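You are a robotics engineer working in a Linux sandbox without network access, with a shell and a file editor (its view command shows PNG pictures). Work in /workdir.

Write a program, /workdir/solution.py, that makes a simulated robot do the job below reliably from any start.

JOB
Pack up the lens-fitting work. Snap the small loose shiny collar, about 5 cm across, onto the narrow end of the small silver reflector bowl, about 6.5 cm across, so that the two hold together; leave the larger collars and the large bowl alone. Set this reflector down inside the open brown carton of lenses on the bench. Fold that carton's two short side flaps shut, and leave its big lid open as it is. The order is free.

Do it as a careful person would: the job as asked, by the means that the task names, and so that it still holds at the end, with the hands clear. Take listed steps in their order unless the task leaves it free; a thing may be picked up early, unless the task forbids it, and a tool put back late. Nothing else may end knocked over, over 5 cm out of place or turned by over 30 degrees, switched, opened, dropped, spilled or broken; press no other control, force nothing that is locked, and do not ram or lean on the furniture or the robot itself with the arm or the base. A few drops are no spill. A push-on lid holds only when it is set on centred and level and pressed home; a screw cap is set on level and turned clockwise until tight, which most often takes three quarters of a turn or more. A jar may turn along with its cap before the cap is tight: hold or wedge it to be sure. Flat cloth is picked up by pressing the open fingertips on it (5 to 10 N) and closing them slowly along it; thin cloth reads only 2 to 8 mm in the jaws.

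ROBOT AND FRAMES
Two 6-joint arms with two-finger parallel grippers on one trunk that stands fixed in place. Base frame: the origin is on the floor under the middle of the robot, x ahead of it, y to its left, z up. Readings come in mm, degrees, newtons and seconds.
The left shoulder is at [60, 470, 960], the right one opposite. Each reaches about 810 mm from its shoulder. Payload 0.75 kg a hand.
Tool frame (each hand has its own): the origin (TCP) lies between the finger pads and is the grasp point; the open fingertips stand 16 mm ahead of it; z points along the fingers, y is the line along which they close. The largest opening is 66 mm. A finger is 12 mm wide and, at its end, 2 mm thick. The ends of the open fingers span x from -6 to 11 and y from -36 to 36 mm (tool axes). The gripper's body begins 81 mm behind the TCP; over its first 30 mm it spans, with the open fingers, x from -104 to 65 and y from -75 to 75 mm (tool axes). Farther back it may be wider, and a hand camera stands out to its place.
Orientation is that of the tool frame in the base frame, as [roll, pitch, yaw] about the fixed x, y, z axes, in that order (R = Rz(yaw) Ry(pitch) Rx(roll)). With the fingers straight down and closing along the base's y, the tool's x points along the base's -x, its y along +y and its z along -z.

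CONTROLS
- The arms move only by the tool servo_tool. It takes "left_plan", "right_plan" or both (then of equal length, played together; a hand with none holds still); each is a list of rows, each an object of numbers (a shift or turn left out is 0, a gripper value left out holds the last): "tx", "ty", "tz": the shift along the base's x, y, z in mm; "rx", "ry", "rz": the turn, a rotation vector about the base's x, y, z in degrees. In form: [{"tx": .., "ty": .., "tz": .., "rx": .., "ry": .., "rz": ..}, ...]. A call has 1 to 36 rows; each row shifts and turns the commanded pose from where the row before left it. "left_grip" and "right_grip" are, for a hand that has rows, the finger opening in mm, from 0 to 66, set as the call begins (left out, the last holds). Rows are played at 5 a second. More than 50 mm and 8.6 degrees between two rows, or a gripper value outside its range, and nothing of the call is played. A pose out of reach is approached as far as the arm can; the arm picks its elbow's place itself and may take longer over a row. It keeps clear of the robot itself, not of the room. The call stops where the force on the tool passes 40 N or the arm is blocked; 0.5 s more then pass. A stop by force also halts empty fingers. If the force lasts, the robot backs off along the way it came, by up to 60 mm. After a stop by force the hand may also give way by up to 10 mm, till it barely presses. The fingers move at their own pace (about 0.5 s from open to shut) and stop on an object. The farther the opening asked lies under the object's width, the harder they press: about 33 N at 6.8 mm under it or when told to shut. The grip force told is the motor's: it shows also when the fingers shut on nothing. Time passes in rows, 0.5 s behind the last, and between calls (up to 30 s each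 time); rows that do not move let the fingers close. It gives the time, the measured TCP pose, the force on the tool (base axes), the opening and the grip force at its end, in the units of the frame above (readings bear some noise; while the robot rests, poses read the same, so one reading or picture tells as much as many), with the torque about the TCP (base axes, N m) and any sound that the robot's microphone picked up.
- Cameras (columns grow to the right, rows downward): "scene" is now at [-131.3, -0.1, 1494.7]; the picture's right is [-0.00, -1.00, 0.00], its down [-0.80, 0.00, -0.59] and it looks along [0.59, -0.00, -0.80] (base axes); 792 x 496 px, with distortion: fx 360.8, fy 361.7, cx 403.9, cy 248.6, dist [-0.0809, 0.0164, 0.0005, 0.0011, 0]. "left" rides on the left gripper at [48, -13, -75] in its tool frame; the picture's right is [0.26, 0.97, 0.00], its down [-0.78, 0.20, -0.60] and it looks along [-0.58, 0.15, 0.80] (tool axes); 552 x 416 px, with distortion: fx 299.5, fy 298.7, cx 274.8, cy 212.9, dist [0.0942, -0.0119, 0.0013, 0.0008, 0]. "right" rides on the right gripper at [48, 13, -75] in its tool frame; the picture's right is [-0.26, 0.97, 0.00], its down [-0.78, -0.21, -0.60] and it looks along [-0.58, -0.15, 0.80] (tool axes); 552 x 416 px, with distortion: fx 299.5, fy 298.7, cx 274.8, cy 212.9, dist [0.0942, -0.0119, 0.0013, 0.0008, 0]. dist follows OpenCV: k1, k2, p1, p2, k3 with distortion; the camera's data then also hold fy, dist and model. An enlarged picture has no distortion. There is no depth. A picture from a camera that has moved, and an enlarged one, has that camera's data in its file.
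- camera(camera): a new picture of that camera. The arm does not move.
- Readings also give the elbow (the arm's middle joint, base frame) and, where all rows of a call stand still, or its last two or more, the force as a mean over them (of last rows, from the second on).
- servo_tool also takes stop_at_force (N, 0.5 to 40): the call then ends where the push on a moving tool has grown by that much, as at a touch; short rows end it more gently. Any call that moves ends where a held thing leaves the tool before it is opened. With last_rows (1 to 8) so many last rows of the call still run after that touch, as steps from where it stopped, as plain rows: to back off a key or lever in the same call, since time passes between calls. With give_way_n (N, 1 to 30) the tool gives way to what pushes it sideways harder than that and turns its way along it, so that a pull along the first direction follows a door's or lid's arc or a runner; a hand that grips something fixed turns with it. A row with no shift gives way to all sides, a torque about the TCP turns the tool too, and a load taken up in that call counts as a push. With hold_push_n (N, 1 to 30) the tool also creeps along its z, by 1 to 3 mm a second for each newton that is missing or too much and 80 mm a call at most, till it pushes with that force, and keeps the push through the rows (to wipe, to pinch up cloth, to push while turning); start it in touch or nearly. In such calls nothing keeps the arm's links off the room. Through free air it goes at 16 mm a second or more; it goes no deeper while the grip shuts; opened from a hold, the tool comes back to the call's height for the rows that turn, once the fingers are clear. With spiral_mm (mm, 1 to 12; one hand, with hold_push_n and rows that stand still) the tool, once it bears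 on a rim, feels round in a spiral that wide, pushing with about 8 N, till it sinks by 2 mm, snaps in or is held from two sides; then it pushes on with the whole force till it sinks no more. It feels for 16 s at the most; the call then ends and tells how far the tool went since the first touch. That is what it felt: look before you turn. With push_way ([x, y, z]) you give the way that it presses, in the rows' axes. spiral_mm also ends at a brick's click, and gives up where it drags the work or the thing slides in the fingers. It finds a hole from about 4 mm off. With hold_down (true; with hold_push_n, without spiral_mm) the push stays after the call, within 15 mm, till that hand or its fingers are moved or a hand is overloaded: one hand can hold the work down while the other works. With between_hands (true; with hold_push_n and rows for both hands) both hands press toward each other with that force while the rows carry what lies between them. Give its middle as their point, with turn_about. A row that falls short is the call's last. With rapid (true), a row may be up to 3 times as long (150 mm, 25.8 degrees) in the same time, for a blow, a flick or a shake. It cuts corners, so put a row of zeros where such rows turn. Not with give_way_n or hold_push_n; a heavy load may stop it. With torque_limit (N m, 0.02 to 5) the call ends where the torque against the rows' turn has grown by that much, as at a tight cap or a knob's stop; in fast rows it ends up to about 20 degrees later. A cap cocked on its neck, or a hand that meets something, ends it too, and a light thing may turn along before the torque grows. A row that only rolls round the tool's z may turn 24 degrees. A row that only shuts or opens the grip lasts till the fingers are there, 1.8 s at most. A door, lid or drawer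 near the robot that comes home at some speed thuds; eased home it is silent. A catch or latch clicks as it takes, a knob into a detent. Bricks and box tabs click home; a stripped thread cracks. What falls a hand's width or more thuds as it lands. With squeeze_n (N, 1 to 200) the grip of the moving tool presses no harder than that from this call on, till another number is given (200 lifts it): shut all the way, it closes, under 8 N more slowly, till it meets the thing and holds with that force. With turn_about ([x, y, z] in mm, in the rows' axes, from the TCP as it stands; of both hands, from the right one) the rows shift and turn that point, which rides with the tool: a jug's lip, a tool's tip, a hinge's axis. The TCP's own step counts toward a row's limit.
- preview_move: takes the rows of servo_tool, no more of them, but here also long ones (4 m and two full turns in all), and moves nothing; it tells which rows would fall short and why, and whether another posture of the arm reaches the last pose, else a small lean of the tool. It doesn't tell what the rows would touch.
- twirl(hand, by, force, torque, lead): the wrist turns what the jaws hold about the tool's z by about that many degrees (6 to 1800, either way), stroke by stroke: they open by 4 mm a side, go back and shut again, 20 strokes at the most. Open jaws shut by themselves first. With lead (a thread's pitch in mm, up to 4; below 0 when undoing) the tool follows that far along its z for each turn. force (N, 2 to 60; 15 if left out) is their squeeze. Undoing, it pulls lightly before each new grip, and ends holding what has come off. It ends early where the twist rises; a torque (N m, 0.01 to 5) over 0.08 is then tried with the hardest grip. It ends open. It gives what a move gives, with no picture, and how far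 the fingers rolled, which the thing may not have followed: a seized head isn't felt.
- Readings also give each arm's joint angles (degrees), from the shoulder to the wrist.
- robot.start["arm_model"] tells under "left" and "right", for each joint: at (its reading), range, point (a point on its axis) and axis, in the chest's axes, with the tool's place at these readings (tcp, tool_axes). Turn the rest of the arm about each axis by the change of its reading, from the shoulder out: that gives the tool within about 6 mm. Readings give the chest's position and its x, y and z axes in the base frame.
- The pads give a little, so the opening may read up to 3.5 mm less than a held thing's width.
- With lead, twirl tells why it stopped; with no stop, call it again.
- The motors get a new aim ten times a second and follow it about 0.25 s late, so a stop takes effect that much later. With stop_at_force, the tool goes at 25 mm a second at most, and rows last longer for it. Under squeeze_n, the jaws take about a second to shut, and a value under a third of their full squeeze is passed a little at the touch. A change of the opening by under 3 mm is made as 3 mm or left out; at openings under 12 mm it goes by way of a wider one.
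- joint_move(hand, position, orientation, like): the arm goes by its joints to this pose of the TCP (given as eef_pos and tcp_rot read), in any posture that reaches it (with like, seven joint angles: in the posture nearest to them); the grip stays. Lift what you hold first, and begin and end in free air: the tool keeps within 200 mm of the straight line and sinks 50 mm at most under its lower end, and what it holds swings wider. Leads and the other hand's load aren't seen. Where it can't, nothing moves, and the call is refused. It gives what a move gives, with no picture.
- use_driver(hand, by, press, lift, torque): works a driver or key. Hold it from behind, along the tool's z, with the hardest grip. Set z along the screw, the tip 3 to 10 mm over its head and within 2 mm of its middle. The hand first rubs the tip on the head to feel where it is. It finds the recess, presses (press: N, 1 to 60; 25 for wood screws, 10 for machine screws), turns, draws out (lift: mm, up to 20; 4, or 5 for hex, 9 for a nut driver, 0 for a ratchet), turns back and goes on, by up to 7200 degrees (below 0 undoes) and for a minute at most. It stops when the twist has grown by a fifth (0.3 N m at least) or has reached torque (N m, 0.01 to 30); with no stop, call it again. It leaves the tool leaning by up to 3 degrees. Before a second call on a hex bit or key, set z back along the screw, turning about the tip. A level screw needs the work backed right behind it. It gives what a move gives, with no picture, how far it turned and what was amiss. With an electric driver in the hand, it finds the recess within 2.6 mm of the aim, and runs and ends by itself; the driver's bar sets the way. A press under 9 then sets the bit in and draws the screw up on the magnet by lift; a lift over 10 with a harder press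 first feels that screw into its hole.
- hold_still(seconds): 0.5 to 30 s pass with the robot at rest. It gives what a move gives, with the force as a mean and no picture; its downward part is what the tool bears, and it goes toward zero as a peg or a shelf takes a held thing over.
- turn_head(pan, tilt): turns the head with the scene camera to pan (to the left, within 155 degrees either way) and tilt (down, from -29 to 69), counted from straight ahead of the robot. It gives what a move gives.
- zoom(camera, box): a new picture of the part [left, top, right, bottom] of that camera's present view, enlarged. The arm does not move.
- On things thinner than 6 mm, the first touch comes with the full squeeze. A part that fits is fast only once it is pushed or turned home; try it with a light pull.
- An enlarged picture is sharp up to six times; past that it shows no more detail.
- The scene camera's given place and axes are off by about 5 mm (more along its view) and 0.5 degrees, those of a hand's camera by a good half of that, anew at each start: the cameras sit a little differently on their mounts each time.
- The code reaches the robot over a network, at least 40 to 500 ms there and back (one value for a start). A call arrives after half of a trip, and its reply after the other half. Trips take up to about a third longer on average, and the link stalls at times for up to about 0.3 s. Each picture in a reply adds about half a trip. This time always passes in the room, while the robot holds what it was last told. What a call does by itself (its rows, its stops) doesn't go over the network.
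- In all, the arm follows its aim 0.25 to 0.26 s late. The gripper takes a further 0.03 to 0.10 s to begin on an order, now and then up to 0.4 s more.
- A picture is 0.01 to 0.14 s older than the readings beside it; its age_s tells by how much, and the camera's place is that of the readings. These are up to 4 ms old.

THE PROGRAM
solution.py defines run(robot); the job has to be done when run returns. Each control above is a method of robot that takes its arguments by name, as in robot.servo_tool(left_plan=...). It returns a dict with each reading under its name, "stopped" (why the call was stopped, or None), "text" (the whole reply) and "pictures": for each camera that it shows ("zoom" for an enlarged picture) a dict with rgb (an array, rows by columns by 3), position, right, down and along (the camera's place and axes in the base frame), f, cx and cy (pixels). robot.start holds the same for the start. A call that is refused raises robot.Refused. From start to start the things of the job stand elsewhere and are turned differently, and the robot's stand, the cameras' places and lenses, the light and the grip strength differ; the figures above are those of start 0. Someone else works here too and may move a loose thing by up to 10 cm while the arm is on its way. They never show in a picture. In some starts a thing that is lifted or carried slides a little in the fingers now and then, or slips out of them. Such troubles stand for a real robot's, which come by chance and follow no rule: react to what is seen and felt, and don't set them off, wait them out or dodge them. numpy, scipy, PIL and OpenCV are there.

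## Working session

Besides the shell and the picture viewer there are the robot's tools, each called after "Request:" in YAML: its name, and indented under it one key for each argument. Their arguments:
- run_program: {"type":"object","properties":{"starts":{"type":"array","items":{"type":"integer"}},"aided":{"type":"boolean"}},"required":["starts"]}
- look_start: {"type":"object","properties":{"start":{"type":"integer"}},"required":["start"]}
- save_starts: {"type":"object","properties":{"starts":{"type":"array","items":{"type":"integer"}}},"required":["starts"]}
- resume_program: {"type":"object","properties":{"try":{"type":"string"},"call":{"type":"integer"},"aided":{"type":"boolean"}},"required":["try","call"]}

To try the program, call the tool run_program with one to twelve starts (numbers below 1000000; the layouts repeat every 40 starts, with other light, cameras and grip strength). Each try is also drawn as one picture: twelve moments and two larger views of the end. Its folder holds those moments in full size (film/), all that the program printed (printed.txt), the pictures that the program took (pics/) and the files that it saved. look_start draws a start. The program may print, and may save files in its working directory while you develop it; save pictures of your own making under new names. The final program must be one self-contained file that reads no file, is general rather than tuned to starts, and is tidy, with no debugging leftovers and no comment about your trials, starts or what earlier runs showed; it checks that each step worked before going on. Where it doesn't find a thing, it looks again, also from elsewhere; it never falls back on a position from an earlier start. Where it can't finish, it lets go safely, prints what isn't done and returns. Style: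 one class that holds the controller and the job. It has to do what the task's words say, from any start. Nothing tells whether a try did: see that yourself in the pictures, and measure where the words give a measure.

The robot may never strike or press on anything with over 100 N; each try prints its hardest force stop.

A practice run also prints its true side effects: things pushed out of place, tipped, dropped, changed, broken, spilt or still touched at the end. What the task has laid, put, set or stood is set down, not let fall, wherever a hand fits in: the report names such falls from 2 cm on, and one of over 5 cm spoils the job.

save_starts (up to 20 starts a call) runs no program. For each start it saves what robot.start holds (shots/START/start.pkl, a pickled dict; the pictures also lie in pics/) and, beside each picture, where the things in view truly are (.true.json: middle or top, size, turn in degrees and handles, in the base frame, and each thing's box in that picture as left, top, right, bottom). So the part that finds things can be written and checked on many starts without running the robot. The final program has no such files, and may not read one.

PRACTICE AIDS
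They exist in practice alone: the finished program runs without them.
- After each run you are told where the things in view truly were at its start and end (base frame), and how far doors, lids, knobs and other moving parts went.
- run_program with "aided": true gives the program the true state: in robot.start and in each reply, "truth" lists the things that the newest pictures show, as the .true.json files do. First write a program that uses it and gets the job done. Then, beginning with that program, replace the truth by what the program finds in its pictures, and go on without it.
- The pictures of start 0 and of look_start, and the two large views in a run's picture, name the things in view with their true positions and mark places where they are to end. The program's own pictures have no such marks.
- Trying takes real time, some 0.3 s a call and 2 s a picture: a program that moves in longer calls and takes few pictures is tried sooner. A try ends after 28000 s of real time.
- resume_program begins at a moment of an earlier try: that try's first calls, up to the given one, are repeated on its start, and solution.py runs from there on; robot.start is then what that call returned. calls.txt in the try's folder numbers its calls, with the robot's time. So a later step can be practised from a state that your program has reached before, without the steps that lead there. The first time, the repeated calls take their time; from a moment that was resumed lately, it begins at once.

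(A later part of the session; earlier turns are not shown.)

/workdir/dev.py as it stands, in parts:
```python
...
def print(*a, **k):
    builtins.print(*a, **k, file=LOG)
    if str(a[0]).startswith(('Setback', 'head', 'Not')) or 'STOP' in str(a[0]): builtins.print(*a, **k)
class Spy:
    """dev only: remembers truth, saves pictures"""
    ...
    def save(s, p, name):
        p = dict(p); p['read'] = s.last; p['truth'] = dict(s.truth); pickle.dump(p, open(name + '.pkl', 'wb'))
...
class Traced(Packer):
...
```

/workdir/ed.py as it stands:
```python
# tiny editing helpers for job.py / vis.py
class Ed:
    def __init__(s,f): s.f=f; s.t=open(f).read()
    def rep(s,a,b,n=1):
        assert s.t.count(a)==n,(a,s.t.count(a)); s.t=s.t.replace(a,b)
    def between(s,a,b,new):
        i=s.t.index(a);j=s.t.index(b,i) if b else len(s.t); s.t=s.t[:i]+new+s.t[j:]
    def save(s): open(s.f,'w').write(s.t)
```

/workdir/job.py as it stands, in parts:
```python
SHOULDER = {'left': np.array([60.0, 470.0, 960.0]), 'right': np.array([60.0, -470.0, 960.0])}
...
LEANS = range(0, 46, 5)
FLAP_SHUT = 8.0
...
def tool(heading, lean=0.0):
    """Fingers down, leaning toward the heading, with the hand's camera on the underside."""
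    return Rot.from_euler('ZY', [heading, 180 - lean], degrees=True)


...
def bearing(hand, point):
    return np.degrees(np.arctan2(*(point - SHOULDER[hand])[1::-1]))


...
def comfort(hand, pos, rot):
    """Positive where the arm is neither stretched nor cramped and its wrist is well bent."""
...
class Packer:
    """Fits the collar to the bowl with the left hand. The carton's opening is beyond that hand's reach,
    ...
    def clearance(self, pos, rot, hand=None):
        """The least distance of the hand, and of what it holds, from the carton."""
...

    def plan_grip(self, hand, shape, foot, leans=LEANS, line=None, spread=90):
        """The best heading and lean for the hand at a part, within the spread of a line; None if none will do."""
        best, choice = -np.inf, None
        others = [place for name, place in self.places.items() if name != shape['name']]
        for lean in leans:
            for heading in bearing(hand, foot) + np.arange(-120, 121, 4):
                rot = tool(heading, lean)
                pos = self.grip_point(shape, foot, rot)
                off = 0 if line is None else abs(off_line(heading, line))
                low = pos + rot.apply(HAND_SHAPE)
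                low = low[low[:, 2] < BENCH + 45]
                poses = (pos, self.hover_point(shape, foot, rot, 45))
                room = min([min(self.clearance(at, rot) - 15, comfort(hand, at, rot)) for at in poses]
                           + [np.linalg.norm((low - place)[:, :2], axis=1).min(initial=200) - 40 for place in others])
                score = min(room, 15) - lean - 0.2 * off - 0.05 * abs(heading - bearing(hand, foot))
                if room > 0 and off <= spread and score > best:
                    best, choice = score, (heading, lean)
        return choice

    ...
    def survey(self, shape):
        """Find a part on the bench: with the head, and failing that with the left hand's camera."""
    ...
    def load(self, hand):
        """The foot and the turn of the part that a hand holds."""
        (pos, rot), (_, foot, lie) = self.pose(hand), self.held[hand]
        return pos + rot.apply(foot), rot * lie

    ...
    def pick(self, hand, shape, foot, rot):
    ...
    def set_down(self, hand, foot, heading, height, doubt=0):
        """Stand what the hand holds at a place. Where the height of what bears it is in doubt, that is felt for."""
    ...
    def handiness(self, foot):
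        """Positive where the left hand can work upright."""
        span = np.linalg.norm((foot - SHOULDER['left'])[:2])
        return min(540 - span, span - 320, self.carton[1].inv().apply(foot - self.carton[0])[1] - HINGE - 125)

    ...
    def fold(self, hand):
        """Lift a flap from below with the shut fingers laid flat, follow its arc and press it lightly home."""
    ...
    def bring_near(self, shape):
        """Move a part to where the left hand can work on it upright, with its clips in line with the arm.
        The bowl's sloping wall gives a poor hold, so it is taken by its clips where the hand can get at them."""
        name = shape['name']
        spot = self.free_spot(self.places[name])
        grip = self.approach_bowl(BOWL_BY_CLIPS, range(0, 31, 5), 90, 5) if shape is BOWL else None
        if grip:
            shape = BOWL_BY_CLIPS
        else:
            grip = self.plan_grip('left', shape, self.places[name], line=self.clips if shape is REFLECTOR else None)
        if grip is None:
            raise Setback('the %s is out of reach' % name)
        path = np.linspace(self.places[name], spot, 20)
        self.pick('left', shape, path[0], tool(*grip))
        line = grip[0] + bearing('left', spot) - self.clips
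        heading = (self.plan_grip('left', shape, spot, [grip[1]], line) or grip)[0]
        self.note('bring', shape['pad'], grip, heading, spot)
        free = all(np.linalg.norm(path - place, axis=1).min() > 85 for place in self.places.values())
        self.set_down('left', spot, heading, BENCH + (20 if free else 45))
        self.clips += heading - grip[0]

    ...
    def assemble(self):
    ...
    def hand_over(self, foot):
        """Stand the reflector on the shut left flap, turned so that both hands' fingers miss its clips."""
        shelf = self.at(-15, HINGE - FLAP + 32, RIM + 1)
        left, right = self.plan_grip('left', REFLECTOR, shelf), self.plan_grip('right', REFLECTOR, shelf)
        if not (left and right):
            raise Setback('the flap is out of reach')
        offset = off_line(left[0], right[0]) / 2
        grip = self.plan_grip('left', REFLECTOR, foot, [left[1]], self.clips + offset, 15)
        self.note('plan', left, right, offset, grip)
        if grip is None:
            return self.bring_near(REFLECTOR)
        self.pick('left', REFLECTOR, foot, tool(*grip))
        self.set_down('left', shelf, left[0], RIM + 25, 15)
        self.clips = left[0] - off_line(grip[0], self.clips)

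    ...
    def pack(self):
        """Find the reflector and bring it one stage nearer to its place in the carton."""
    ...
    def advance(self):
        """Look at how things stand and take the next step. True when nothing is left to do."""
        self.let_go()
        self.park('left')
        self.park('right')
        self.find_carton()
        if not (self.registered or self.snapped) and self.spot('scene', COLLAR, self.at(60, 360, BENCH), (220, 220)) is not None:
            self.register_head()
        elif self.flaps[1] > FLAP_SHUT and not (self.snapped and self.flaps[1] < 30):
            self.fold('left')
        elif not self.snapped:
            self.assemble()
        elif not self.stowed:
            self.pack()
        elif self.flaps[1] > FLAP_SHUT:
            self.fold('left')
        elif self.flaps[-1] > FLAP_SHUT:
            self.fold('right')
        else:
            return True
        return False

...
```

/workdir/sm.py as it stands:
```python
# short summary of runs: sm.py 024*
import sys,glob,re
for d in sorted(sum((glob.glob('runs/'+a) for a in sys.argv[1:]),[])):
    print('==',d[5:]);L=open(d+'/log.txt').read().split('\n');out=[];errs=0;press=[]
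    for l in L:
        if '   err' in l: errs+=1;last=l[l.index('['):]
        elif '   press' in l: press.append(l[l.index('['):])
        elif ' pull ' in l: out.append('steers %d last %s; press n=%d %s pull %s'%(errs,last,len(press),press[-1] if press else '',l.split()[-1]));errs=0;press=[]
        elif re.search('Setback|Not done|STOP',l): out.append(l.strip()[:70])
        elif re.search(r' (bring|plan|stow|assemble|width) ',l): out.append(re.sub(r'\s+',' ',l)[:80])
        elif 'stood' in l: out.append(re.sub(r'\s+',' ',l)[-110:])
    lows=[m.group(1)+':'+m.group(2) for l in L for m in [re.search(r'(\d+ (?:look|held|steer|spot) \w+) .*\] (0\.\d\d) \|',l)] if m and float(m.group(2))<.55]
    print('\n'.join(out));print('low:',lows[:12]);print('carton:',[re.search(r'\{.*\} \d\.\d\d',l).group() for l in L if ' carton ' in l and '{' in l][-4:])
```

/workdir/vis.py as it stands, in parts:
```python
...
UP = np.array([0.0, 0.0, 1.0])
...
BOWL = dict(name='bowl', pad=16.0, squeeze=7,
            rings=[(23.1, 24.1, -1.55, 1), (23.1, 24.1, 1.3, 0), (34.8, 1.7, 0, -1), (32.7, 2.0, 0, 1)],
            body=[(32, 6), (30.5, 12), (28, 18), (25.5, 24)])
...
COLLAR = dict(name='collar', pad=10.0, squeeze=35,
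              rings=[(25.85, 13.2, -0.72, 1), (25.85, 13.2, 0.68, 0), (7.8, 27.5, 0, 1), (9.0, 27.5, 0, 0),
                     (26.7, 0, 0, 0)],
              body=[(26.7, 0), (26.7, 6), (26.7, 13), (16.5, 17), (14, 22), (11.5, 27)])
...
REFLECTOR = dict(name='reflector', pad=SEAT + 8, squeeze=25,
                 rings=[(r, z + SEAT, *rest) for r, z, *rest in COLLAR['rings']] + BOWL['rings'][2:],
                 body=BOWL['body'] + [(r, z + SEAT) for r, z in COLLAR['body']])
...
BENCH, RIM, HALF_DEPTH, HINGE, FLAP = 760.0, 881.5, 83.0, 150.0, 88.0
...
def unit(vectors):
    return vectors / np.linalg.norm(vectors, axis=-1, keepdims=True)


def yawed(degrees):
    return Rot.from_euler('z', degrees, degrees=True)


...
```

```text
truly, at the start (base frame, mm): reflector bowl middle [565.0, 174.0, 776.0], turned 23.0 degrees; lens carton top [462.0, -68.0, 764.0], turned -90.0 degrees; right dust flap middle [428.0, -255.0, 870.0], turned to 196.1 degrees (shut 0.0, open 190.0); left dust flap middle [495.0, 121.0, 869.0], turned to 193.4 degrees (shut 0.0, open 190.0); lens carton lid middle [330.0, -44.0, 819.0], turned to 232.2 degrees (shut 0.0, open 190.0); tuck flap middle [263.0, -33.0, 754.0], turned to 38.0 degrees (shut 0.0, open 100.0); lens carton middle [462.0, -68.0, 820.0], turned -100.0 degrees; tissue paper middle [434.0, -50.0, 786.0], its own corners [[410.0, -20.0, 779.0], [407.0, -75.0, 792.0], [457.0, -77.0, 796.0], [460.0, -22.0, 780.0]], 100% lying open; lens middle [465.0, -94.0, 792.0], turned -88.0 degrees; reflector collar middle [460.0, 260.0, 774.0], turned -90.0 degrees; tissue paper middle [470.0, -110.0, 793.0], its own corners [[427.0, -94.0, 793.0], [444.0, -148.0, 792.0], [512.0, -126.0, 791.0], [495.0, -72.0, 793.0]], 100%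 lying open; lens middle [464.0, -96.0, 781.0], turned -71.0 degrees; tissue paper middle [470.0, -160.0, 790.0], its own corners [[425.0, -136.0, 798.0], [431.0, -182.0, 770.0], [515.0, -185.0, 785.0], [509.0, -129.0, 788.0]], 92% lying open; tissue paper middle [473.0, -166.0, 794.0], its own corners [[437.0, -136.0, 799.0], [430.0, -187.0, 788.0], [509.0, -192.0, 778.0], [516.0, -146.0, 800.0]], 94% lying open; lens middle [466.0, -95.0, 778.0], turned -64.0 degrees; lens middle [464.0, -94.0, 775.0], turned -89.0 degrees
truly, at the end (base frame, mm): reflector bowl middle [483.0, -117.0, 809.0], turned 9.0 degrees; lens carton top [464.0, -66.0, 764.0], turned -89.0 degrees; right dust flap middle [446.0, -170.0, 882.0], turned to -0.0 degrees (shut 0.0, open 190.0); left dust flap middle [481.0, 41.0, 880.0], turned to -0.0 degrees (shut 0.0, open 190.0); right direction switch middle [504.0, -418.0, 1143.0], slid to -0.0 (shut 0.0, open 10.0); electric screwdriver middle [526.0, -405.0, 1085.0], turned -60.0 degrees; right start lever middle [538.0, -426.0, 1057.0], turned to -0.0 degrees (shut 0.0, open 4.0); right torque collar middle [525.0, -405.0, 971.0], turned to 60.0 degrees (shut 0.0, open 200.0); right driver bit middle [524.0, -405.0, 917.0], turned to -0.0 degrees (shut 0.0, open 360.0); tissue paper middle [463.0, -315.0, 762.0], its own corners [[424.0, -296.0, 762.0], [445.0, -355.0, 762.0], [503.0, -333.0, 762.0], [482.0, -275.0, 762.0]], 100% lying open
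truly, parts that move: right dust flap turns from 0 (shut) to 190 (open) degrees: 196.1 at the start, -0 to 197.3 on the way, -0 at the end; left dust flap turns from 0 (shut) to 190 (open) degrees: 193.4 at the start, -0 to 193.4 on the way, -0 at the end; lens carton lid turns from 0 (shut) to 190 (open) degrees: 232.2 at the start, 232.2 to 233.8 on the way, 233.8 at the end; tuck flap turns from 0 (shut) to 100 (open) degrees: 38 at the start, 38 to 38 on the way, 38 at the end; right direction switch slides from 0 (shut) to 10 (open) mm: -0 at the start, -0 to -0 on the way, -0 at the end; right torque collar turns from 0 (shut) to 200 (open) degrees: 60 at the start, 60 to 60 on the way, 60 at the end; right driver bit turns from 0 (shut) to 360 (open) degrees: -0 at the start, -0 to -0 on the way, -0 at the end; right start lever turns from 0 (shut) to 4 (open) degrees: -0 at the start, -0 to -0 on the way, -0 at the end
head [-6.1  2.   5.5] flaps {1: 2.0, -1: 0.0} skew [array([ 1. , -0.7, -0. ]), array([ 3.2, -0.9, -0. ])] {'left': array([0. , 0. , 1.4]), 'right': array([-0.6, -0.8,  9.1])}

start 59: the program ran to its end; ended at 435 s after 264 calls; force stops 0; side effects: none; picture: runs/027_start59/film.png
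truly, at the start (base frame, mm): reflector bowl middle [459.0, 411.0, 776.0], turned 148.0 degrees; lens carton top [412.0, -18.0, 764.0], turned -90.0 degrees; right dust flap middle [378.0, -205.0, 870.0], turned to 196.1 degrees (shut 0.0, open 190.0); left dust flap middle [445.0, 171.0, 869.0], turned to 193.4 degrees (shut 0.0, open 190.0); lens carton lid middle [280.0, 6.0, 819.0], turned to 232.2 degrees (shut 0.0, open 190.0); lens middle [355.0, -84.0, 790.0], turned -83.0 degrees; lens middle [357.0, -84.0, 787.0], turned -76.0 degrees; lens middle [357.0, -85.0, 784.0], turned -87.0 degrees; lens middle [365.0, -35.0, 787.0], turned -73.0 degrees; lens middle [355.0, -84.0, 781.0], turned -23.0 degrees; lens middle [365.0, -37.0, 784.0], turned -78.0 degrees; lens carton middle [412.0, -18.0, 820.0], turned -100.0 degrees; lens middle [356.0, -85.0, 778.0], turned -66.0 degrees; lens middle [366.0, -35.0, 781.0], turned -77.0 degrees; lens middle [339.0, -129.0, 779.0], turned -59.0 degrees; lens middle [356.0, -83.0, 775.0], turned -82.0 degrees
truly, at the end (base frame, mm): reflector bowl middle [435.0, -86.0, 809.0], turned -2.0 degrees; lens carton top [412.0, -18.0, 764.0], turned -90.0 degrees; right dust flap middle [393.0, -122.0, 882.0], turned to -0.0 degrees (shut 0.0, open 190.0); left dust flap middle [430.0, 88.0, 880.0], turned to -0.0 degrees (shut 0.0, open 190.0); right direction switch middle [454.0, -368.0, 1143.0], slid to -0.0 (shut 0.0, open 10.0); electric screwdriver middle [476.0, -355.0, 1085.0], turned -60.0 degrees; right start lever middle [488.0, -376.0, 1057.0], turned to -0.0 degrees (shut 0.0, open 4.0); right torque collar middle [475.0, -355.0, 971.0], turned to 60.0 degrees (shut 0.0, open 200.0); right driver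 bit middle [474.0, -355.0, 917.0], turned to -0.0 degrees (shut 0.0, open 360.0); tissue paper middle [414.0, -265.0, 762.0], its own corners [[374.0, -246.0, 762.0], [395.0, -305.0, 762.0], [453.0, -283.0, 762.0], [432.0, -225.0, 762.0]], 100% lying open; tissue paper middle [460.0, 306.0, 762.0], its own corners [[451.0, 303.0, 764.0], [456.0, 297.0, 760.0], [469.0, 308.0, 760.0], [463.0, 315.0, 760.0]], 100% lying open; lens middle [339.0, -128.0, 779.0], turned -60.0 degrees; lens middle [340.0, -131.0, 776.0], turned -60.0 degrees; lens middle [338.0, -130.0, 773.0], turned -82.0 degrees
truly, parts that move: right dust flap turns from 0 (shut) to 190 (open) degrees: 196.1 at the start, -0 to 197.6 on the way, -0 at the end; left dust flap turns from 0 (shut) to 190 (open) degrees: 193.4 at the start, -0 to 193.4 on the way, -0 at the end; lens carton lid turns from 0 (shut) to 190 (open) degrees: 232.2 at the start, 232.2 to 234.1 on the way, 234.1 at the end; right direction switch slides from 0 (shut) to 10 (open) mm: -0 at the start, -0 to -0 on the way, -0 at the end; right torque collar turns from 0 (shut) to 200 (open) degrees: 60 at the start, 60 to 60 on the way, 60 at the end; right driver bit turns from 0 (shut) to 360 (open) degrees: -0 at the start, -0 to -0 on the way, -0 at the end; right start lever turns from 0 (shut) to 4 (open) degrees: -0 at the start, -0 to -0 on the way, -0 at the end
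head [ 0.9 -1.2  4.5] flaps {1: 0.0, -1: 0.0} skew [array([-1.2,  0.9, -0. ]), array([1.6, 0.3, 0. ])] {'left': array([ 0. ,  0. , -0.3]), 'right': array([ 4. , -4.3,  3.3])}

start 60: the program ran to its end; ended at 500 s after 328 calls; force stops 0; side effects: none; picture: runs/027_start60/film.png
truly, at the start (base frame, mm): reflector bowl middle [664.0, 315.0, 776.0], turned -29.0 degrees; lens carton top [462.0, -68.0, 764.0], turned -90.0 degrees; right dust flap middle [428.0, -255.0, 870.0], turned to 196.1 degrees (shut 0.0, open 190.0); left dust flap middle [495.0, 121.0, 869.0], turned to 193.4 degrees (shut 0.0, open 190.0); lens carton lid middle [330.0, -44.0, 819.0], turned to 232.2 degrees (shut 0.0, open 190.0); lens middle [405.0, -134.0, 790.0], turned -83.0 degrees; lens middle [407.0, -134.0, 787.0], turned -76.0 degrees; lens middle [415.0, -85.0, 787.0], turned -73.0 degrees; tuck flap middle [263.0, -33.0, 754.0], turned to 38.0 degrees (shut 0.0, open 100.0); lens carton middle [462.0, -68.0, 820.0], turned -100.0 degrees; tissue paper middle [434.0, -50.0, 786.0], its own corners [[410.0, -20.0, 779.0], [407.0, -75.0, 792.0], [457.0, -77.0, 796.0], [460.0, -22.0, 780.0]], 100% lying open; tissue paper middle [470.0, -110.0, 793.0], its own corners [[427.0, -94.0, 793.0], [444.0, -148.0, 792.0], [512.0, -126.0, 791.0], [495.0, -72.0, 793.0]], 100% lying open; tissue paper middle [473.0, -166.0, 794.0], its own corners [[437.0, -136.0, 799.0], [430.0, -187.0, 788.0], [509.0, -192.0, 778.0], [516.0, -146.0, 800.0]], 94% lying open; tissue paper middle [470.0, -160.0, 790.0], its own corners [[425.0, -136.0, 798.0], [431.0, -182.0, 770.0], [515.0, -185.0, 785.0], [509.0, -129.0, 788.0]], 92% lying open; electric screwdriver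 middle [526.0, -405.0, 1085.0], turned -60.0 degrees; yellow screwdriver middle [562.0, 841.0, 771.0], turned 12.0 degrees
truly, at the end (base frame, mm): reflector bowl middle [484.0, -130.0, 809.0], turned -179.0 degrees; right dust flap middle [443.0, -172.0, 882.0], turned to -0.0 degrees (shut 0.0, open 190.0); left dust flap middle [480.0, 38.0, 880.0], turned to -0.0 degrees (shut 0.0, open 190.0); right direction switch middle [504.0, -418.0, 1143.0], slid to -0.0 (shut 0.0, open 10.0); electric screwdriver middle [526.0, -405.0, 1085.0], turned -60.0 degrees; right start lever middle [538.0, -426.0, 1057.0], turned to -0.0 degrees (shut 0.0, open 4.0); right torque collar middle [525.0, -405.0, 971.0], turned to 60.0 degrees (shut 0.0, open 200.0); right driver bit middle [524.0, -405.0, 917.0], turned to -0.0 degrees (shut 0.0, open 360.0); tissue paper middle [463.0, -315.0, 762.0], its own corners [[424.0, -296.0, 762.0], [445.0, -355.0, 762.0], [503.0, -333.0, 762.0], [482.0, -275.0, 762.0]], 100% lying open
truly, parts that move: right dust flap turns from 0 (shut) to 190 (open) degrees: 196.1 at the start, -0 to 197.4 on the way, -0 at the end; left dust flap turns from 0 (shut) to 190 (open) degrees: 193.4 at the start, 0 to 193.4 on the way, -0 at the end; lens carton lid turns from 0 (shut) to 190 (open) degrees: 232.2 at the start, 232.2 to 234 on the way, 234 at the end; tuck flap turns from 0 (shut) to 100 (open) degrees: 38 at the start, 38 to 38 on the way, 38 at the end; right torque collar turns from 0 (shut) to 200 (open) degrees: 60 at the start, 60 to 60 on the way, 60 at the end; right driver bit turns from 0 (shut) to 360 (open) degrees: -0 at the start, -0 to -0 on the way, -0 at the end; right direction switch slides from 0 (shut) to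 10 (open) mm: -0 at the start, -0 to -0 on the way, -0 at the end; right start lever turns from 0 (shut) to 4 (open) degrees: -0 at the start, -0 to -0 on the way, -0 at the end
Setback: the bowl is not where it was seen
head [-9.1 -1.6  4.1] flaps {1: 0.0, -1: 0.0} skew [array([-0.6,  1.1,  0. ]), array([2.8, 1.5, 0.1])] {'left': array([ 0. ,  0. , -0.5]), 'right': array([  0.3, -13. ,   5.7])}

start 61: the program ran to its end; ended at 413 s after 306 calls; force stops 0; side effects: none; picture: runs/027_start61/film.png
truly, at the start (base frame, mm): reflector bowl middle [575.0, 171.0, 776.0], turned -21.0 degrees; lens carton top [412.0, -68.0, 764.0], turned -90.0 degrees; right dust flap middle [378.0, -255.0, 870.0], turned to 196.1 degrees (shut 0.0, open 190.0); left dust flap middle [445.0, 121.0, 869.0], turned to 193.4 degrees (shut 0.0, open 190.0); lens carton lid middle [280.0, -44.0, 819.0], turned to 232.2 degrees (shut 0.0, open 190.0); lens middle [355.0, -134.0, 790.0], turned -83.0 degrees; lens middle [357.0, -134.0, 787.0], turned -76.0 degrees; lens middle [365.0, -85.0, 787.0], turned -73.0 degrees; lens middle [357.0, -135.0, 784.0], turned -87.0 degrees; lens middle [365.0, -87.0, 784.0], turned -78.0 degrees; lens middle [355.0, -134.0, 781.0], turned -23.0 degrees; lens carton middle [412.0, -68.0, 820.0], turned -100.0 degrees; lens middle [366.0, -85.0, 781.0], turned -77.0 degrees; lens middle [356.0, -135.0, 778.0], turned -66.0 degrees; lens middle [365.0, -86.0, 778.0], turned -4.0 degrees; lens middle [356.0, -133.0, 775.0], turned -82.0 degrees
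truly, at the end (base frame, mm): reflector bowl middle [427.0, -118.0, 810.0], turned 171.0 degrees; lens carton top [412.0, -68.0, 764.0], turned -90.0 degrees; right dust flap middle [393.0, -172.0, 882.0], turned to -0.0 degrees (shut 0.0, open 190.0); left dust flap middle [430.0, 38.0, 880.0], turned to -0.0 degrees (shut 0.0, open 190.0); right direction switch middle [454.0, -418.0, 1143.0], slid to -0.0 (shut 0.0, open 10.0); electric screwdriver middle [476.0, -405.0, 1085.0], turned -60.0 degrees; right start lever middle [488.0, -426.0, 1057.0], turned to -0.0 degrees (shut 0.0, open 4.0); right torque collar middle [475.0, -405.0, 971.0], turned to 60.0 degrees (shut 0.0, open 200.0); right driver bit middle [474.0, -405.0, 917.0], turned to -0.0 degrees (shut 0.0, open 360.0); tissue paper middle [413.0, -315.0, 762.0], its own corners [[374.0, -296.0, 762.0], [395.0, -355.0, 762.0], [453.0, -333.0, 762.0], [432.0, -275.0, 762.0]], 100% lying open; tissue paper middle [460.0, 256.0, 762.0], its own corners [[451.0, 253.0, 764.0], [456.0, 247.0, 760.0], [469.0, 258.0, 760.0], [463.0, 265.0, 760.0]], 100% lying open; tissue paper middle [423.0, -168.0, 792.0], its own corners [[386.0, -137.0, 794.0], [380.0, -191.0, 794.0], [459.0, -195.0, 780.0], [465.0, -145.0, 792.0]], 100% lying open; tissue paper middle [419.0, -162.0, 789.0], its own corners [[374.0, -138.0, 793.0], [380.0, -188.0, 774.0], [464.0, -187.0, 785.0], [458.0, -129.0, 789.0]], 97% lying open; reflector collar middle [428.0, -119.0, 832.0], turned 108.0 degrees; large reflector collar middle [518.0, 602.0, 780.0], turned -22.0 degrees
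truly, parts that move: right dust flap turns from 0 (shut) to 190 (open) degrees: 196.1 at the start, -0 to 197.3 on the way, -0 at the end; left dust flap turns from 0 (shut) to 190 (open) degrees: 193.4 at the start, -0 to 193.4 on the way, -0 at the end; lens carton lid turns from 0 (shut) to 190 (open) degrees: 232.2 at the start, 232.2 to 233.8 on the way, 233.8 at the end; right direction switch slides from 0 (shut) to 10 (open) mm: -0 at the start, -0 to -0 on the way, -0 at the end; right torque collar turns from 0 (shut) to 200 (open) degrees: 60 at the start, 60 to 60 on the way, 60 at the end; right driver bit turns from 0 (shut) to 360 (open) degrees: -0 at the start, -0 to -0 on the way, -0 at the end; right start lever turns from 0 (shut) to 4 (open) degrees: -0 at the start, -0 to -0 on the way, -0 at the end
  #83 STOP stopped in row 7 (left hand): the held thing left the tool; the commanded pose is now the 
Setback: the bowl slipped out of the left hand
head [-5.6 -6.   0.3] flaps {1: 0.0, -1: 0.0} skew [array([2.6, 0.3, 0. ]), array([1.7, 1.2, 0. ])] {'left': array([ 0. ,  0. , -0.9]), 'right': array([-5.1, -3.9,  5. ])}

start 62: the program ran to its end; ended at 453 s after 285 calls; force stops 0; side effects: none; picture: runs/027_start62/film.png
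truly, at the start (base frame, mm): reflector bowl middle [561.0, 327.0, 776.0], turned -1.0 degrees; lens carton top [462.0, -68.0, 764.0], turned -90.0 degrees; right dust flap middle [428.0, -255.0, 870.0], turned to 196.1 degrees (shut 0.0, open 190.0); left dust flap middle [495.0, 121.0, 869.0], turned to 193.4 degrees (shut 0.0, open 190.0); lens carton lid middle [330.0, -44.0, 819.0], turned to 232.2 degrees (shut 0.0, open 190.0); tuck flap middle [263.0, -33.0, 754.0], turned to 38.0 degrees (shut 0.0, open 100.0); lens carton middle [462.0, -67.0, 820.0], turned -100.0 degrees; tissue paper middle [434.0, -49.0, 786.0], its own corners [[410.0, -20.0, 779.0], [407.0, -75.0, 792.0], [457.0, -77.0, 796.0], [460.0, -22.0, 780.0]], 100% lying open; tissue paper middle [470.0, -110.0, 793.0], its own corners [[427.0, -94.0, 793.0], [444.0, -148.0, 792.0], [512.0, -125.0, 791.0], [495.0, -72.0, 793.0]], 100% lying open; tissue paper middle [473.0, -166.0, 794.0], its own corners [[437.0, -136.0, 799.0], [430.0, -187.0, 788.0], [509.0, -192.0, 778.0], [516.0, -145.0, 800.0]], 94% lying open; tissue paper middle [470.0, -160.0, 790.0], its own corners [[425.0, -136.0, 798.0], [431.0, -182.0, 770.0], [515.0, -185.0, 785.0], [509.0, -129.0, 788.0]], 92% lying open; right direction switch middle [504.0, -418.0, 1143.0], slid to -0.0 (shut 0.0, open 10.0); electric screwdriver middle [526.0, -405.0, 1085.0], turned -60.0 degrees; yellow screwdriver middle [562.0, 841.0, 771.0], turned 12.0 degrees; lens middle [511.0, -101.0, 790.0], turned -21.0 degrees; tissue paper middle [487.0, -24.0, 786.0], its own corners [[444.0, 13.0, 784.0], [438.0, -47.0, 800.0], [531.0, -63.0, 790.0], [538.0, 1.0, 785.0]], 96% lying open
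truly, at the end (base frame, mm): reflector bowl middle [484.0, -103.0, 809.0], turned -171.0 degrees; right dust flap middle [443.0, -172.0, 882.0], turned to -0.0 degrees (shut 0.0, open 190.0); left dust flap middle [480.0, 38.0, 880.0], turned to -0.0 degrees (shut 0.0, open 190.0); right direction switch middle [504.0, -418.0, 1143.0], slid to -0.0 (shut 0.0, open 10.0); electric screwdriver middle [526.0, -405.0, 1085.0], turned -60.0 degrees; right start lever middle [538.0, -426.0, 1057.0], turned to -0.0 degrees (shut 0.0, open 4.0); right torque collar middle [525.0, -405.0, 971.0], turned to 60.0 degrees (shut 0.0, open 200.0); right driver bit middle [525.0, -405.0, 917.0], turned to -0.0 degrees (shut 0.0, open 360.0); tissue paper middle [464.0, -315.0, 762.0], its own corners [[424.0, -296.0, 762.0], [445.0, -355.0, 762.0], [503.0, -333.0, 762.0], [482.0, -275.0, 762.0]], 100% lying open
truly, parts that move: right dust flap turns from 0 (shut) to 190 (open) degrees: 196.1 at the start, -0 to 197.7 on the way, -0 at the end; left dust flap turns from 0 (shut) to 190 (open) degrees: 193.4 at the start, -0 to 193.4 on the way, -0 at the end; lens carton lid turns from 0 (shut) to 190 (open) degrees: 232.2 at the start, 232.2 to 234.2 on the way, 234.2 at the end; tuck flap turns from 0 (shut) to 100 (open) degrees: 38 at the start, 38 to 38 on the way, 38 at the end; right direction switch slides from 0 (shut) to 10 (open) mm: -0 at the start, -0 to -0 on the way, -0 at the end; right torque collar turns from 0 (shut) to 200 (open) degrees: 60 at the start, 60 to 60 on the way, 60 at the end; right driver bit turns from 0 (shut) to 360 (open) degrees: -0 at the start, -0 to -0 on the way, -0 at the end; right start lever turns from 0 (shut) to 4 (open) degrees: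 -0 at the start, -0 to -0 on the way, -0 at the end
head [-1.3  2.1  7. ] flaps {1: 2.0, -1: 2.0} skew [array([ 0.1, -0.4, -0. ]), array([-0.5,  0.9, -0. ])] {'left': array([0. , 0. , 0.5]), 'right': array([ 0. , -0.7,  2.8])}

start 63: the program ran to its end; ended at 467 s after 310 calls; force stops 0; side effects: none; picture: runs/027_start63/film.png
truly, at the start (base frame, mm): reflector bowl middle [566.0, 251.0, 776.0], turned -159.0 degrees; lens carton top [462.0, -68.0, 764.0], turned -90.0 degrees; right dust flap middle [428.0, -255.0, 870.0], turned to 196.1 degrees (shut 0.0, open 190.0); left dust flap middle [495.0, 121.0, 869.0], turned to 193.4 degrees (shut 0.0, open 190.0); lens carton lid middle [330.0, -44.0, 819.0], turned to 232.2 degrees (shut 0.0, open 190.0); lens middle [405.0, -134.0, 790.0], turned -83.0 degrees; lens middle [407.0, -134.0, 787.0], turned -76.0 degrees; lens middle [415.0, -85.0, 787.0], turned -73.0 degrees; lens middle [407.0, -135.0, 784.0], turned -87.0 degrees; lens middle [415.0, -87.0, 784.0], turned -78.0 degrees; tuck flap middle [263.0, -33.0, 754.0], turned to 38.0 degrees (shut 0.0, open 100.0); lens carton middle [462.0, -68.0, 820.0], turned -100.0 degrees; tissue paper middle [434.0, -50.0, 786.0], its own corners [[410.0, -20.0, 779.0], [407.0, -75.0, 792.0], [457.0, -77.0, 796.0], [460.0, -22.0, 780.0]], 100% lying open; tissue paper middle [470.0, -110.0, 793.0], its own corners [[427.0, -94.0, 793.0], [444.0, -148.0, 792.0], [512.0, -126.0, 791.0], [495.0, -72.0, 793.0]], 100% lying open; lens middle [452.0, -144.0, 781.0], turned -24.0 degrees; tissue paper middle [470.0, -160.0, 790.0], its own corners [[425.0, -136.0, 798.0], [431.0, -182.0, 770.0], [515.0, -185.0, 785.0], [509.0, -129.0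, 788.0]], 92% lying open
truly, at the end (base frame, mm): reflector bowl middle [488.0, -100.0, 809.0], turned 11.0 degrees; right dust flap middle [444.0, -172.0, 882.0], turned to -0.0 degrees (shut 0.0, open 190.0); left dust flap middle [481.0, 38.0, 880.0], turned to -0.0 degrees (shut 0.0, open 190.0); right direction switch middle [504.0, -418.0, 1143.0], slid to -0.0 (shut 0.0, open 10.0); electric screwdriver middle [526.0, -405.0, 1085.0], turned -60.0 degrees; right start lever middle [538.0, -426.0, 1057.0], turned to -0.0 degrees (shut 0.0, open 4.0); right torque collar middle [525.0, -405.0, 971.0], turned to 60.0 degrees (shut 0.0, open 200.0); right driver bit middle [524.0, -405.0, 917.0], turned to -0.0 degrees (shut 0.0, open 360.0); tissue paper middle [463.0, -315.0, 762.0], its own corners [[424.0, -296.0, 762.0], [445.0, -355.0, 762.0], [503.0, -333.0, 762.0], [482.0, -275.0, 762.0]], 100% lying open; lens middle [406.0, -133.0, 790.0], turned -83.0 degrees; lens middle [408.0, -134.0, 787.0], turned -76.0 degrees
truly, parts that move: right dust flap turns from 0 (shut) to 190 (open) degrees: 196.1 at the start, -0 to 197.3 on the way, -0 at the end; left dust flap turns from 0 (shut) to 190 (open) degrees: 193.4 at the start, -0 to 193.4 on the way, -0 at the end; lens carton lid turns from 0 (shut) to 190 (open) degrees: 232.2 at the start, 232.2 to 233.9 on the way, 233.9 at the end; tuck flap turns from 0 (shut) to 100 (open) degrees: 38 at the start, 38 to 38 on the way, 38 at the end; right direction switch slides from 0 (shut) to 10 (open) mm: -0 at the start, -0 to -0 on the way, -0 at the end; right torque collar turns from 0 (shut) to 200 (open) degrees: 60 at the start, 60 to 60 on the way, 60 at the end; right driver bit turns from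 0 (shut) to 360 (open) degrees: -0 at the start, -0 to -0 on the way, -0 at the end; right start lever turns from 0 (shut) to 4 (open) degrees: -0 at the start, -0 to -0 on the way, -0 at the end
head [-14.8  -1.2  15.9] flaps {1: 2.0, -1: 2.0} skew [array([-3.5,  4.4,  0. ]), array([ 0.1, -0.9, -0. ])] {'left': array([ 0. ,  0. , -6.7]), 'right': array([-2.3, -7.6, -0.7])}
```

```bash
cd /workdir && cp solution.py good4.py; python3 sm.py '027*' | grep -E '^==|steers|low|bring|Setback|STOP' | cut -c1-150; grep -c 'cannot be' runs/027*/log.txt | tr '\n' ' '; for d in runs/027*; do grep 'spot reflector' $d/log.txt | tail -1 | grep -o ' 0\.[0-9][0-9] |' ; done | tr '\n' ' '; sed -n '/ bring /,+8p' runs/027_start61/log.txt | cut -c1-170 | head -30
```

```text
== 027_start50
#80 bring 27.0 [29.1 20. ] 69.42 [517.7 351. 760. ]
steers 10 last [-0.4  0.2  0.4]; press n=3 [-0.3  0.5 -3.3] [-16.0, 5.0, 14.7] pull 0.88
low: []
== 027_start51
#83 bring 27.0 [-25.7 20. ] -106.9 [513.6 314.7 760. ]
Setback: the bowl is not where it was seen
#146 bring 27.0 [68.3 10. ] 71.21 [523.6 364.7 760. ]
steers 13 last [ 0.6  0.3 -0.8]; press n=4 [ 0.3  1.5 -4. ] [-21.7, 5.3, 17.1] pull 0.82
low: ['13 look bowl:0.09']
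== 027_start53
#78 bring 16.0 [-20.1 15. ] -31.6 [510.7 309.5 760. ]
steers 11 last [ 0.1 -0.3  0.1]; press n=6 [ 0.5  0.2 -4.2] [-5.4, 1.8, 25.8] pull 0.84
low: []
== 027_start54
Setback: the bowl is not where it was seen
#98 bring 27.0 [-11.1 15. ] 72.35 [522.6 340.4 760. ]
steers 13 last [ 0.6 -0.1  0.4]; press n=4 [ 2.   0.4 -3.7] [5.4, 0.1, 18.1] pull 0.77
low: ['6 look bowl:0.09']
== 027_start55
steers 13 last [-0.1  0.2 -0.1]; press n=3 [-0.2 -0.4 -4. ] [-8.3, 2.9, 17.0] pull 0.72
low: []
== 027_start57
#82 bring 27.0 [-30.6 10. ] -104.04 [522.3 337. 760. ]
steers 10 last [ 0.5  0.1 -0.3]; press n=3 [-1.1  0.8 -4.4] [-19.4, 6.5, 17.0] pull 0.94
low: []
== 027_start58
#91 bring 27.0 [-66.2 10. ] 73.83 [525. 352.6 760. ]
steers 9 last [0.4 0.4 0.7]; press n=3 [-0.8  0.1 -3.4] [-20.3, 4.1, 16.4] pull 0.9
low: []
== 027_start59
steers 10 last [-0.1  0.4  1.3]; press n=3 [ 1.8  0.1 -3. ] [7.7, -1.1, 18.1] pull 0.89
low: []
== 027_start60
Setback: the bowl is not where it was seen
#100 bring 16.0 [-21.1 10. ] 0.14 [520.7 339.1 760. ]
steers 10 last [-0.3  0.2 -0.4]; press n=4 [ 0.6  0.4 -4.6] [-6.8, 2.6, 17.7] pull 0.86
low: ['6 look bowl:0.13']
== 027_start61
#82 bring 16.0 [-30.3 15. ] -30.46 [515.9 317.8 760. ]
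#83 STOP stopped in row 7 (left hand): the held thing left the tool; t
Setback: the bowl slipped out of the left hand
steers 13 last [ 0.6  0.1 -0.4]; press n=5 [ 1.9  0.6 -4.9] [-7.8, 4.9, 20.4] pull 0.86
low: []
== 027_start62
steers 12 last [ 0.2 -0.5 -0.5]; press n=6 [ 1.1  0.1 -4.6] [-1.4, 0.3, 22.4] pull 0.9
low: []
== 027_start63
#77 bring 27.0 [-67.7 0. ] -104.2 [521.1 336. 760. ]
steers 11 last [0.2 0.6 0.4]; press n=4 [-0.3  0.  -3.3] [-13.8, 4.5, 17.9] pull 0.83
low: []
runs/027_start50/log.txt:0 runs/027_start51/log.txt:0 runs/027_start53/log.txt:0 runs/027_start54/log.txt:0 runs/027_start55/log.txt:0 runs/027_start57/log.txt:0 runs/027_start58/log.txt:0 runs/027_start59/log.txt:0 runs/027_start60/log.txt:0 runs/027_start61/log.txt:0 runs/027_start62/log.txt:0 runs/027_start63/log.txt:0  0.71 |  0.70 |  0.70 |  0.70 |  0.66 |  0.67 |  0.70 |  0.74 |  0.68 |  0.73 |  0.70 |  0.69 | #82 bring 16.0 [-30.3  15. ] -30.46 [515.9 317.8 760. ]
  #83 STOP stopped in row 7 (left hand): the held thing left the tool; the commanded pose is now the 
Setback: the bowl slipped out of the left hand
#90 carton [405.9 -72.2 881.5] -10.5 {1: 0.0, -1: 195.0} 0.93 | l [-0.0] r [196.9]
#93 9 spot bowl [539.6 261.4 764.4] [ 0. -0.] 0.75 | bowl [[542.0, 265.0, 776.0], -26.0, 0]
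#93 clips 154.0
#96 10 spot collar [410.3 258.9 758.8] [-0.  0.] 0.66 | collar [[410.0, 260.0, 774.0], -90.0, 0]
#100 11 look bowl [542.3 265.1 758.9] [0.9 0.3] 0.70 | bowl [[542.0, 265.0, 776.0], -26.0, 0]
#100 clips 156.0
```

```bash
cd /workdir && cat > cow.py <<'E'
# co-worker moves: true bowl place before / after each 'not where it was seen'
import glob,re,numpy as np
for f in sorted(glob.glob('runs/02[1-9]*/log.txt')+glob.glob('runs/0[3-9]*/log.txt')):
    L=open(f).read().split('\n')
    for i,l in enumerate(L):
        if 'not where' in l or 'been moved' in l:
            g=lambda ls:[np.array(eval(m.group(1))) for x in ls for m in [re.search(r'spot bowl .*\| bowl \[(\[.*?\])',x)] if m]
            a,b=g(L[:i]),g(L[i:])
            if a and b: print(f[5:-8],l[9:40],a[-1][:2],b[0][:2],'d=%.0f'%np.linalg.norm(a[-1]-b[0]),'reach %.0f -> %.0f'%tuple(np.linalg.norm(p[:2]-[60,470]) for p in (a[-1],b[0])))
E
python3 cow.py; cat tab.py | head -20; python3 - <<'E'
import json,glob,numpy as np
for s in (0,):
    for f in glob.glob('/workdir/shots/%d/pics/*scene*.true.json'%s):
        d=json.load(open(f));d=d if isinstance(d,list) else d.get('things',d)
        print([(t['name'],t.get('centre')) for t in d if 'lens'!=t['name'] and 'tissue' not in t['name']])
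E
```

```text
021_start12 the bowl has been moved [514. 308.] [506. 311.] d=9 reach 482 -> 473
021_start12 the bowl has been moved [506. 311.] [495. 312.] d=11 reach 473 -> 463
021_start12 the bowl has been moved [495. 312.] [486. 312.] d=9 reach 463 -> 454
021_start12 the bowl has been moved [486. 312.] [477. 315.] d=9 reach 454 -> 445
021_start2 the bowl is not where it was se [535. 216.] [558. 270.] d=59 reach 539 -> 537
021_start2 the bowl has been moved [478. 324.] [470. 327.] d=9 reach 443 -> 434
024_start1 the bowl is not where it was se [509. 299.] [562. 284.] d=55 reach 480 -> 535
024_start27 the bowl is not where it was se [529. 383.] [607. 350.] d=85 reach 477 -> 560
024_start38 the bowl is not where it was se [560. 152.] [643. 107.] d=94 reach 593 -> 687
026_start27 the bowl is not where it was se [529. 383.] [588. 379.] d=59 reach 477 -> 536
026_start8 the bowl is not where it was se [538. 168.] [631. 131.] d=100 reach 565 -> 664
027_start51 the bowl is not where it was se [513. 315.] [607. 310.] d=94 reach 479 -> 570
027_start54 the bowl is not where it was se [622. 219.] [635. 270.] d=53 reach 616 -> 609
027_start60 the bowl is not where it was se [664. 315.] [605. 260.] d=81 reach 624 -> 584
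import json,pickle
names=set()
for i in range(40):
    d={}
    for c in('scene','left','right'):
        for th in json.load(open(f'shots/{i}/pics/000_{c}.true.json'))['things']:
            names.add(th['name'])
            if th['name'] not in d or 'top' in th: d[th['name']]=th
    s=pickle.load(open(f'shots/{i}/start.pkl','rb'))
    g=lambda n,k:d.get(n,{}).get(k)
    print(i,'box',g('lens carton','top'),'bowl',g('reflector bowl','centre'),g('reflector bowl','tilt'),'col',g('reflector collar','centre'),g('reflector collar','yaw'),'L',[int(v) for v in s['left_eef_pos']],'R',[int(v) for v in s['right_eef_pos']],int(s['pictures']['scene']['f']),int(s['pictures']['left']['f']),g('left dust flap','now'),g('left dust flap','axis'))
print(names)
[('reflector bowl', [622.0, 203.0, 776.0]), ('lens carton', None), ('right dust flap', [428.0, -255.0, 870.0]), ('left dust flap', [495.0, 121.0, 869.0]), ('lens carton lid', [330.0, -44.0, 819.0])]
```

```bash
cd /workdir && cat > feas2.py <<'E'
import json,pickle,sys,numpy as np,re,glob
src=open('vis.py').read()+open('job.py').read()
for a in sys.argv[1:]:
    x,y=a.split('=>');assert x in src,x;src=src.replace(x,y)
exec(src)
lay={}
for i in range(40):
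    d={}
    for c in('scene','left','right'):
        for th in json.load(open(f'shots/{i}/pics/000_{c}.true.json'))['things']:
            if th['name'] not in d or 'top' in th: d[th['name']]=th
    lay[i]=(d['lens carton'].get('top') or d['lens carton']['centre'],d.get('reflector bowl',{}).get('centre') or {6:(639,116,776),25:(579,159,776),38:(560,152,776)}[i])
P=Packer.__new__(Packer);P.held={}
from multiprocessing import Pool
def one(i):
    c,b=lay[i];P.carton=(np.array([c[0],c[1],RIM]),yawed(-10));P.places={'collar':np.array([c[0]-2,c[1]+328,BENCH])}
    rng=np.random.default_rng(i);bad=[];n=0
    while n<16:
        p=np.array([b[0],b[1],BENCH])+yawed(rng.uniform(0,360)).apply([rng.uniform(50,100),0,0])
        u,v,_=P.carton[1].inv().apply(p-P.carton[0])
        if (abs(u)<83+45 and v<150+45) or np.linalg.norm(p-P.places['collar'])<72: continue
        n+=1
        if P.plan_grip('left',BOWL,p) is None: bad.append('(u%d v%d r%d)'%(u,v,np.linalg.norm((p-SHOULDER['left'])[:2])))
    return i,b,bad
R=Pool(2).map(one,range(40))
for i,b,bad in R:
    if bad: print(i,b[:2],len(bad),*bad)
print(sum(len(r[2]) for r in R)/640)
E
time python3 feas2.py
```

```text
0 [622.0, 203.0] 1 (u208 v310 r713)
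3 [648.0, 245.0] 1 (u225 v358 r722)
5 [651.0, 177.0] 3 (u188 v195 r727) (u232 v320 r734) (u225 v232 r750)
6 (639, 116) 10 (u223 v219 r752) (u223 v256 r741) (u238 v234 r762) (u196 v141 r756) (u196 v239 r719) (u193 v162 r745) (u160 v137 r725) (u204 v281 r716) (u206 v211 r738) (u202 v180 r746)
32 [619.0, 175.0] 2 (u195 v263 r712) (u165 v183 r710)
34 [702.0, 198.0] 8 (u281 v322 r783) (u269 v251 r787) (u267 v272 r780) (u204 v246 r725) (u269 v242 r789) (u241 v282 r752) (u238 v348 r736) (u280 v324 r781)
0.0390625
real	1m2.692s
user	2m1.111s
sys	0m0.112s
```

```bash
cd /workdir && python3 - <<'E'
from ed import Ed
e=Ed('job.py')
e.rep("line=None, spread=90):","line=None, spread=90, stretch=0):")
e.rep("min(self.clearance(at, rot) - 15, comfort(hand, at, rot)) for at in poses","min(self.clearance(at, rot) - 15, comfort(hand, at, rot) + stretch) for at in poses")
e.rep("""            grip = self.plan_grip('left', shape, self.places[name], line=self.clips if shape is REFLECTOR else None)
""","""            line = self.clips if shape is REFLECTOR else None
            grip = (self.plan_grip('left', shape, self.places[name], LEANS, line)
                    or self.plan_grip('left', shape, self.places[name], (45, 50, 55), line, stretch=25))
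""")
e.rep("""        elif self.flaps[1] > FLAP_SHUT and not (self.snapped and self.flaps[1] < 30):
            self.fold('left')
        elif not self.snapped:
            self.assemble()
        elif not self.stowed:
            self.pack()
        elif self.flaps[1] > FLAP_SHUT:
            self.fold('left')
""","""        elif self.snapped and not self.stowed:
            self.pack()
        elif self.flaps[1] > FLAP_SHUT:
            self.fold('left')
        elif not self.snapped:
            self.assemble()
""")
e.rep('''miss its clips."""
''','''miss its clips."""
        if self.flaps[1] > FLAP_SHUT:
            return self.fold('left')
''')
e.save()
E
cat > exp13.py <<'E'

def run(robot):
    robot = Spy(robot); P = Traced(robot)
    try:
        while P.flaps[1] > 8: P.advance()
        P.survey(BOWL); P.survey(COLLAR); foot = P.places['bowl']
        far = SHOULDER['left'] * [1, 1, 0] + unit((foot - SHOULDER['left']) * [1, 1, 0]) * 758 + BENCH * UP
        h = bearing('left', foot)
        print('far test', foot, far)
        P.pick('left', BOWL, foot, tool(h, 55))
        P.set_down('left', far, h, BENCH + 20)
    except Setback as s: print('Setback in prep', s)
    try:
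        for _ in range(4):
            try:
                P.advance()
                if P.snapped or P.handiness(P.places['bowl']) > 0: break
            except Setback as s: print('Setback', s)
    finally: pickle.dump(robot.trace, open('trace.pkl', 'wb'))
E
cat vis.py job.py dev.py exp13.py > solution.py && python3 -c "import solution"
```

```text
(no output)
```

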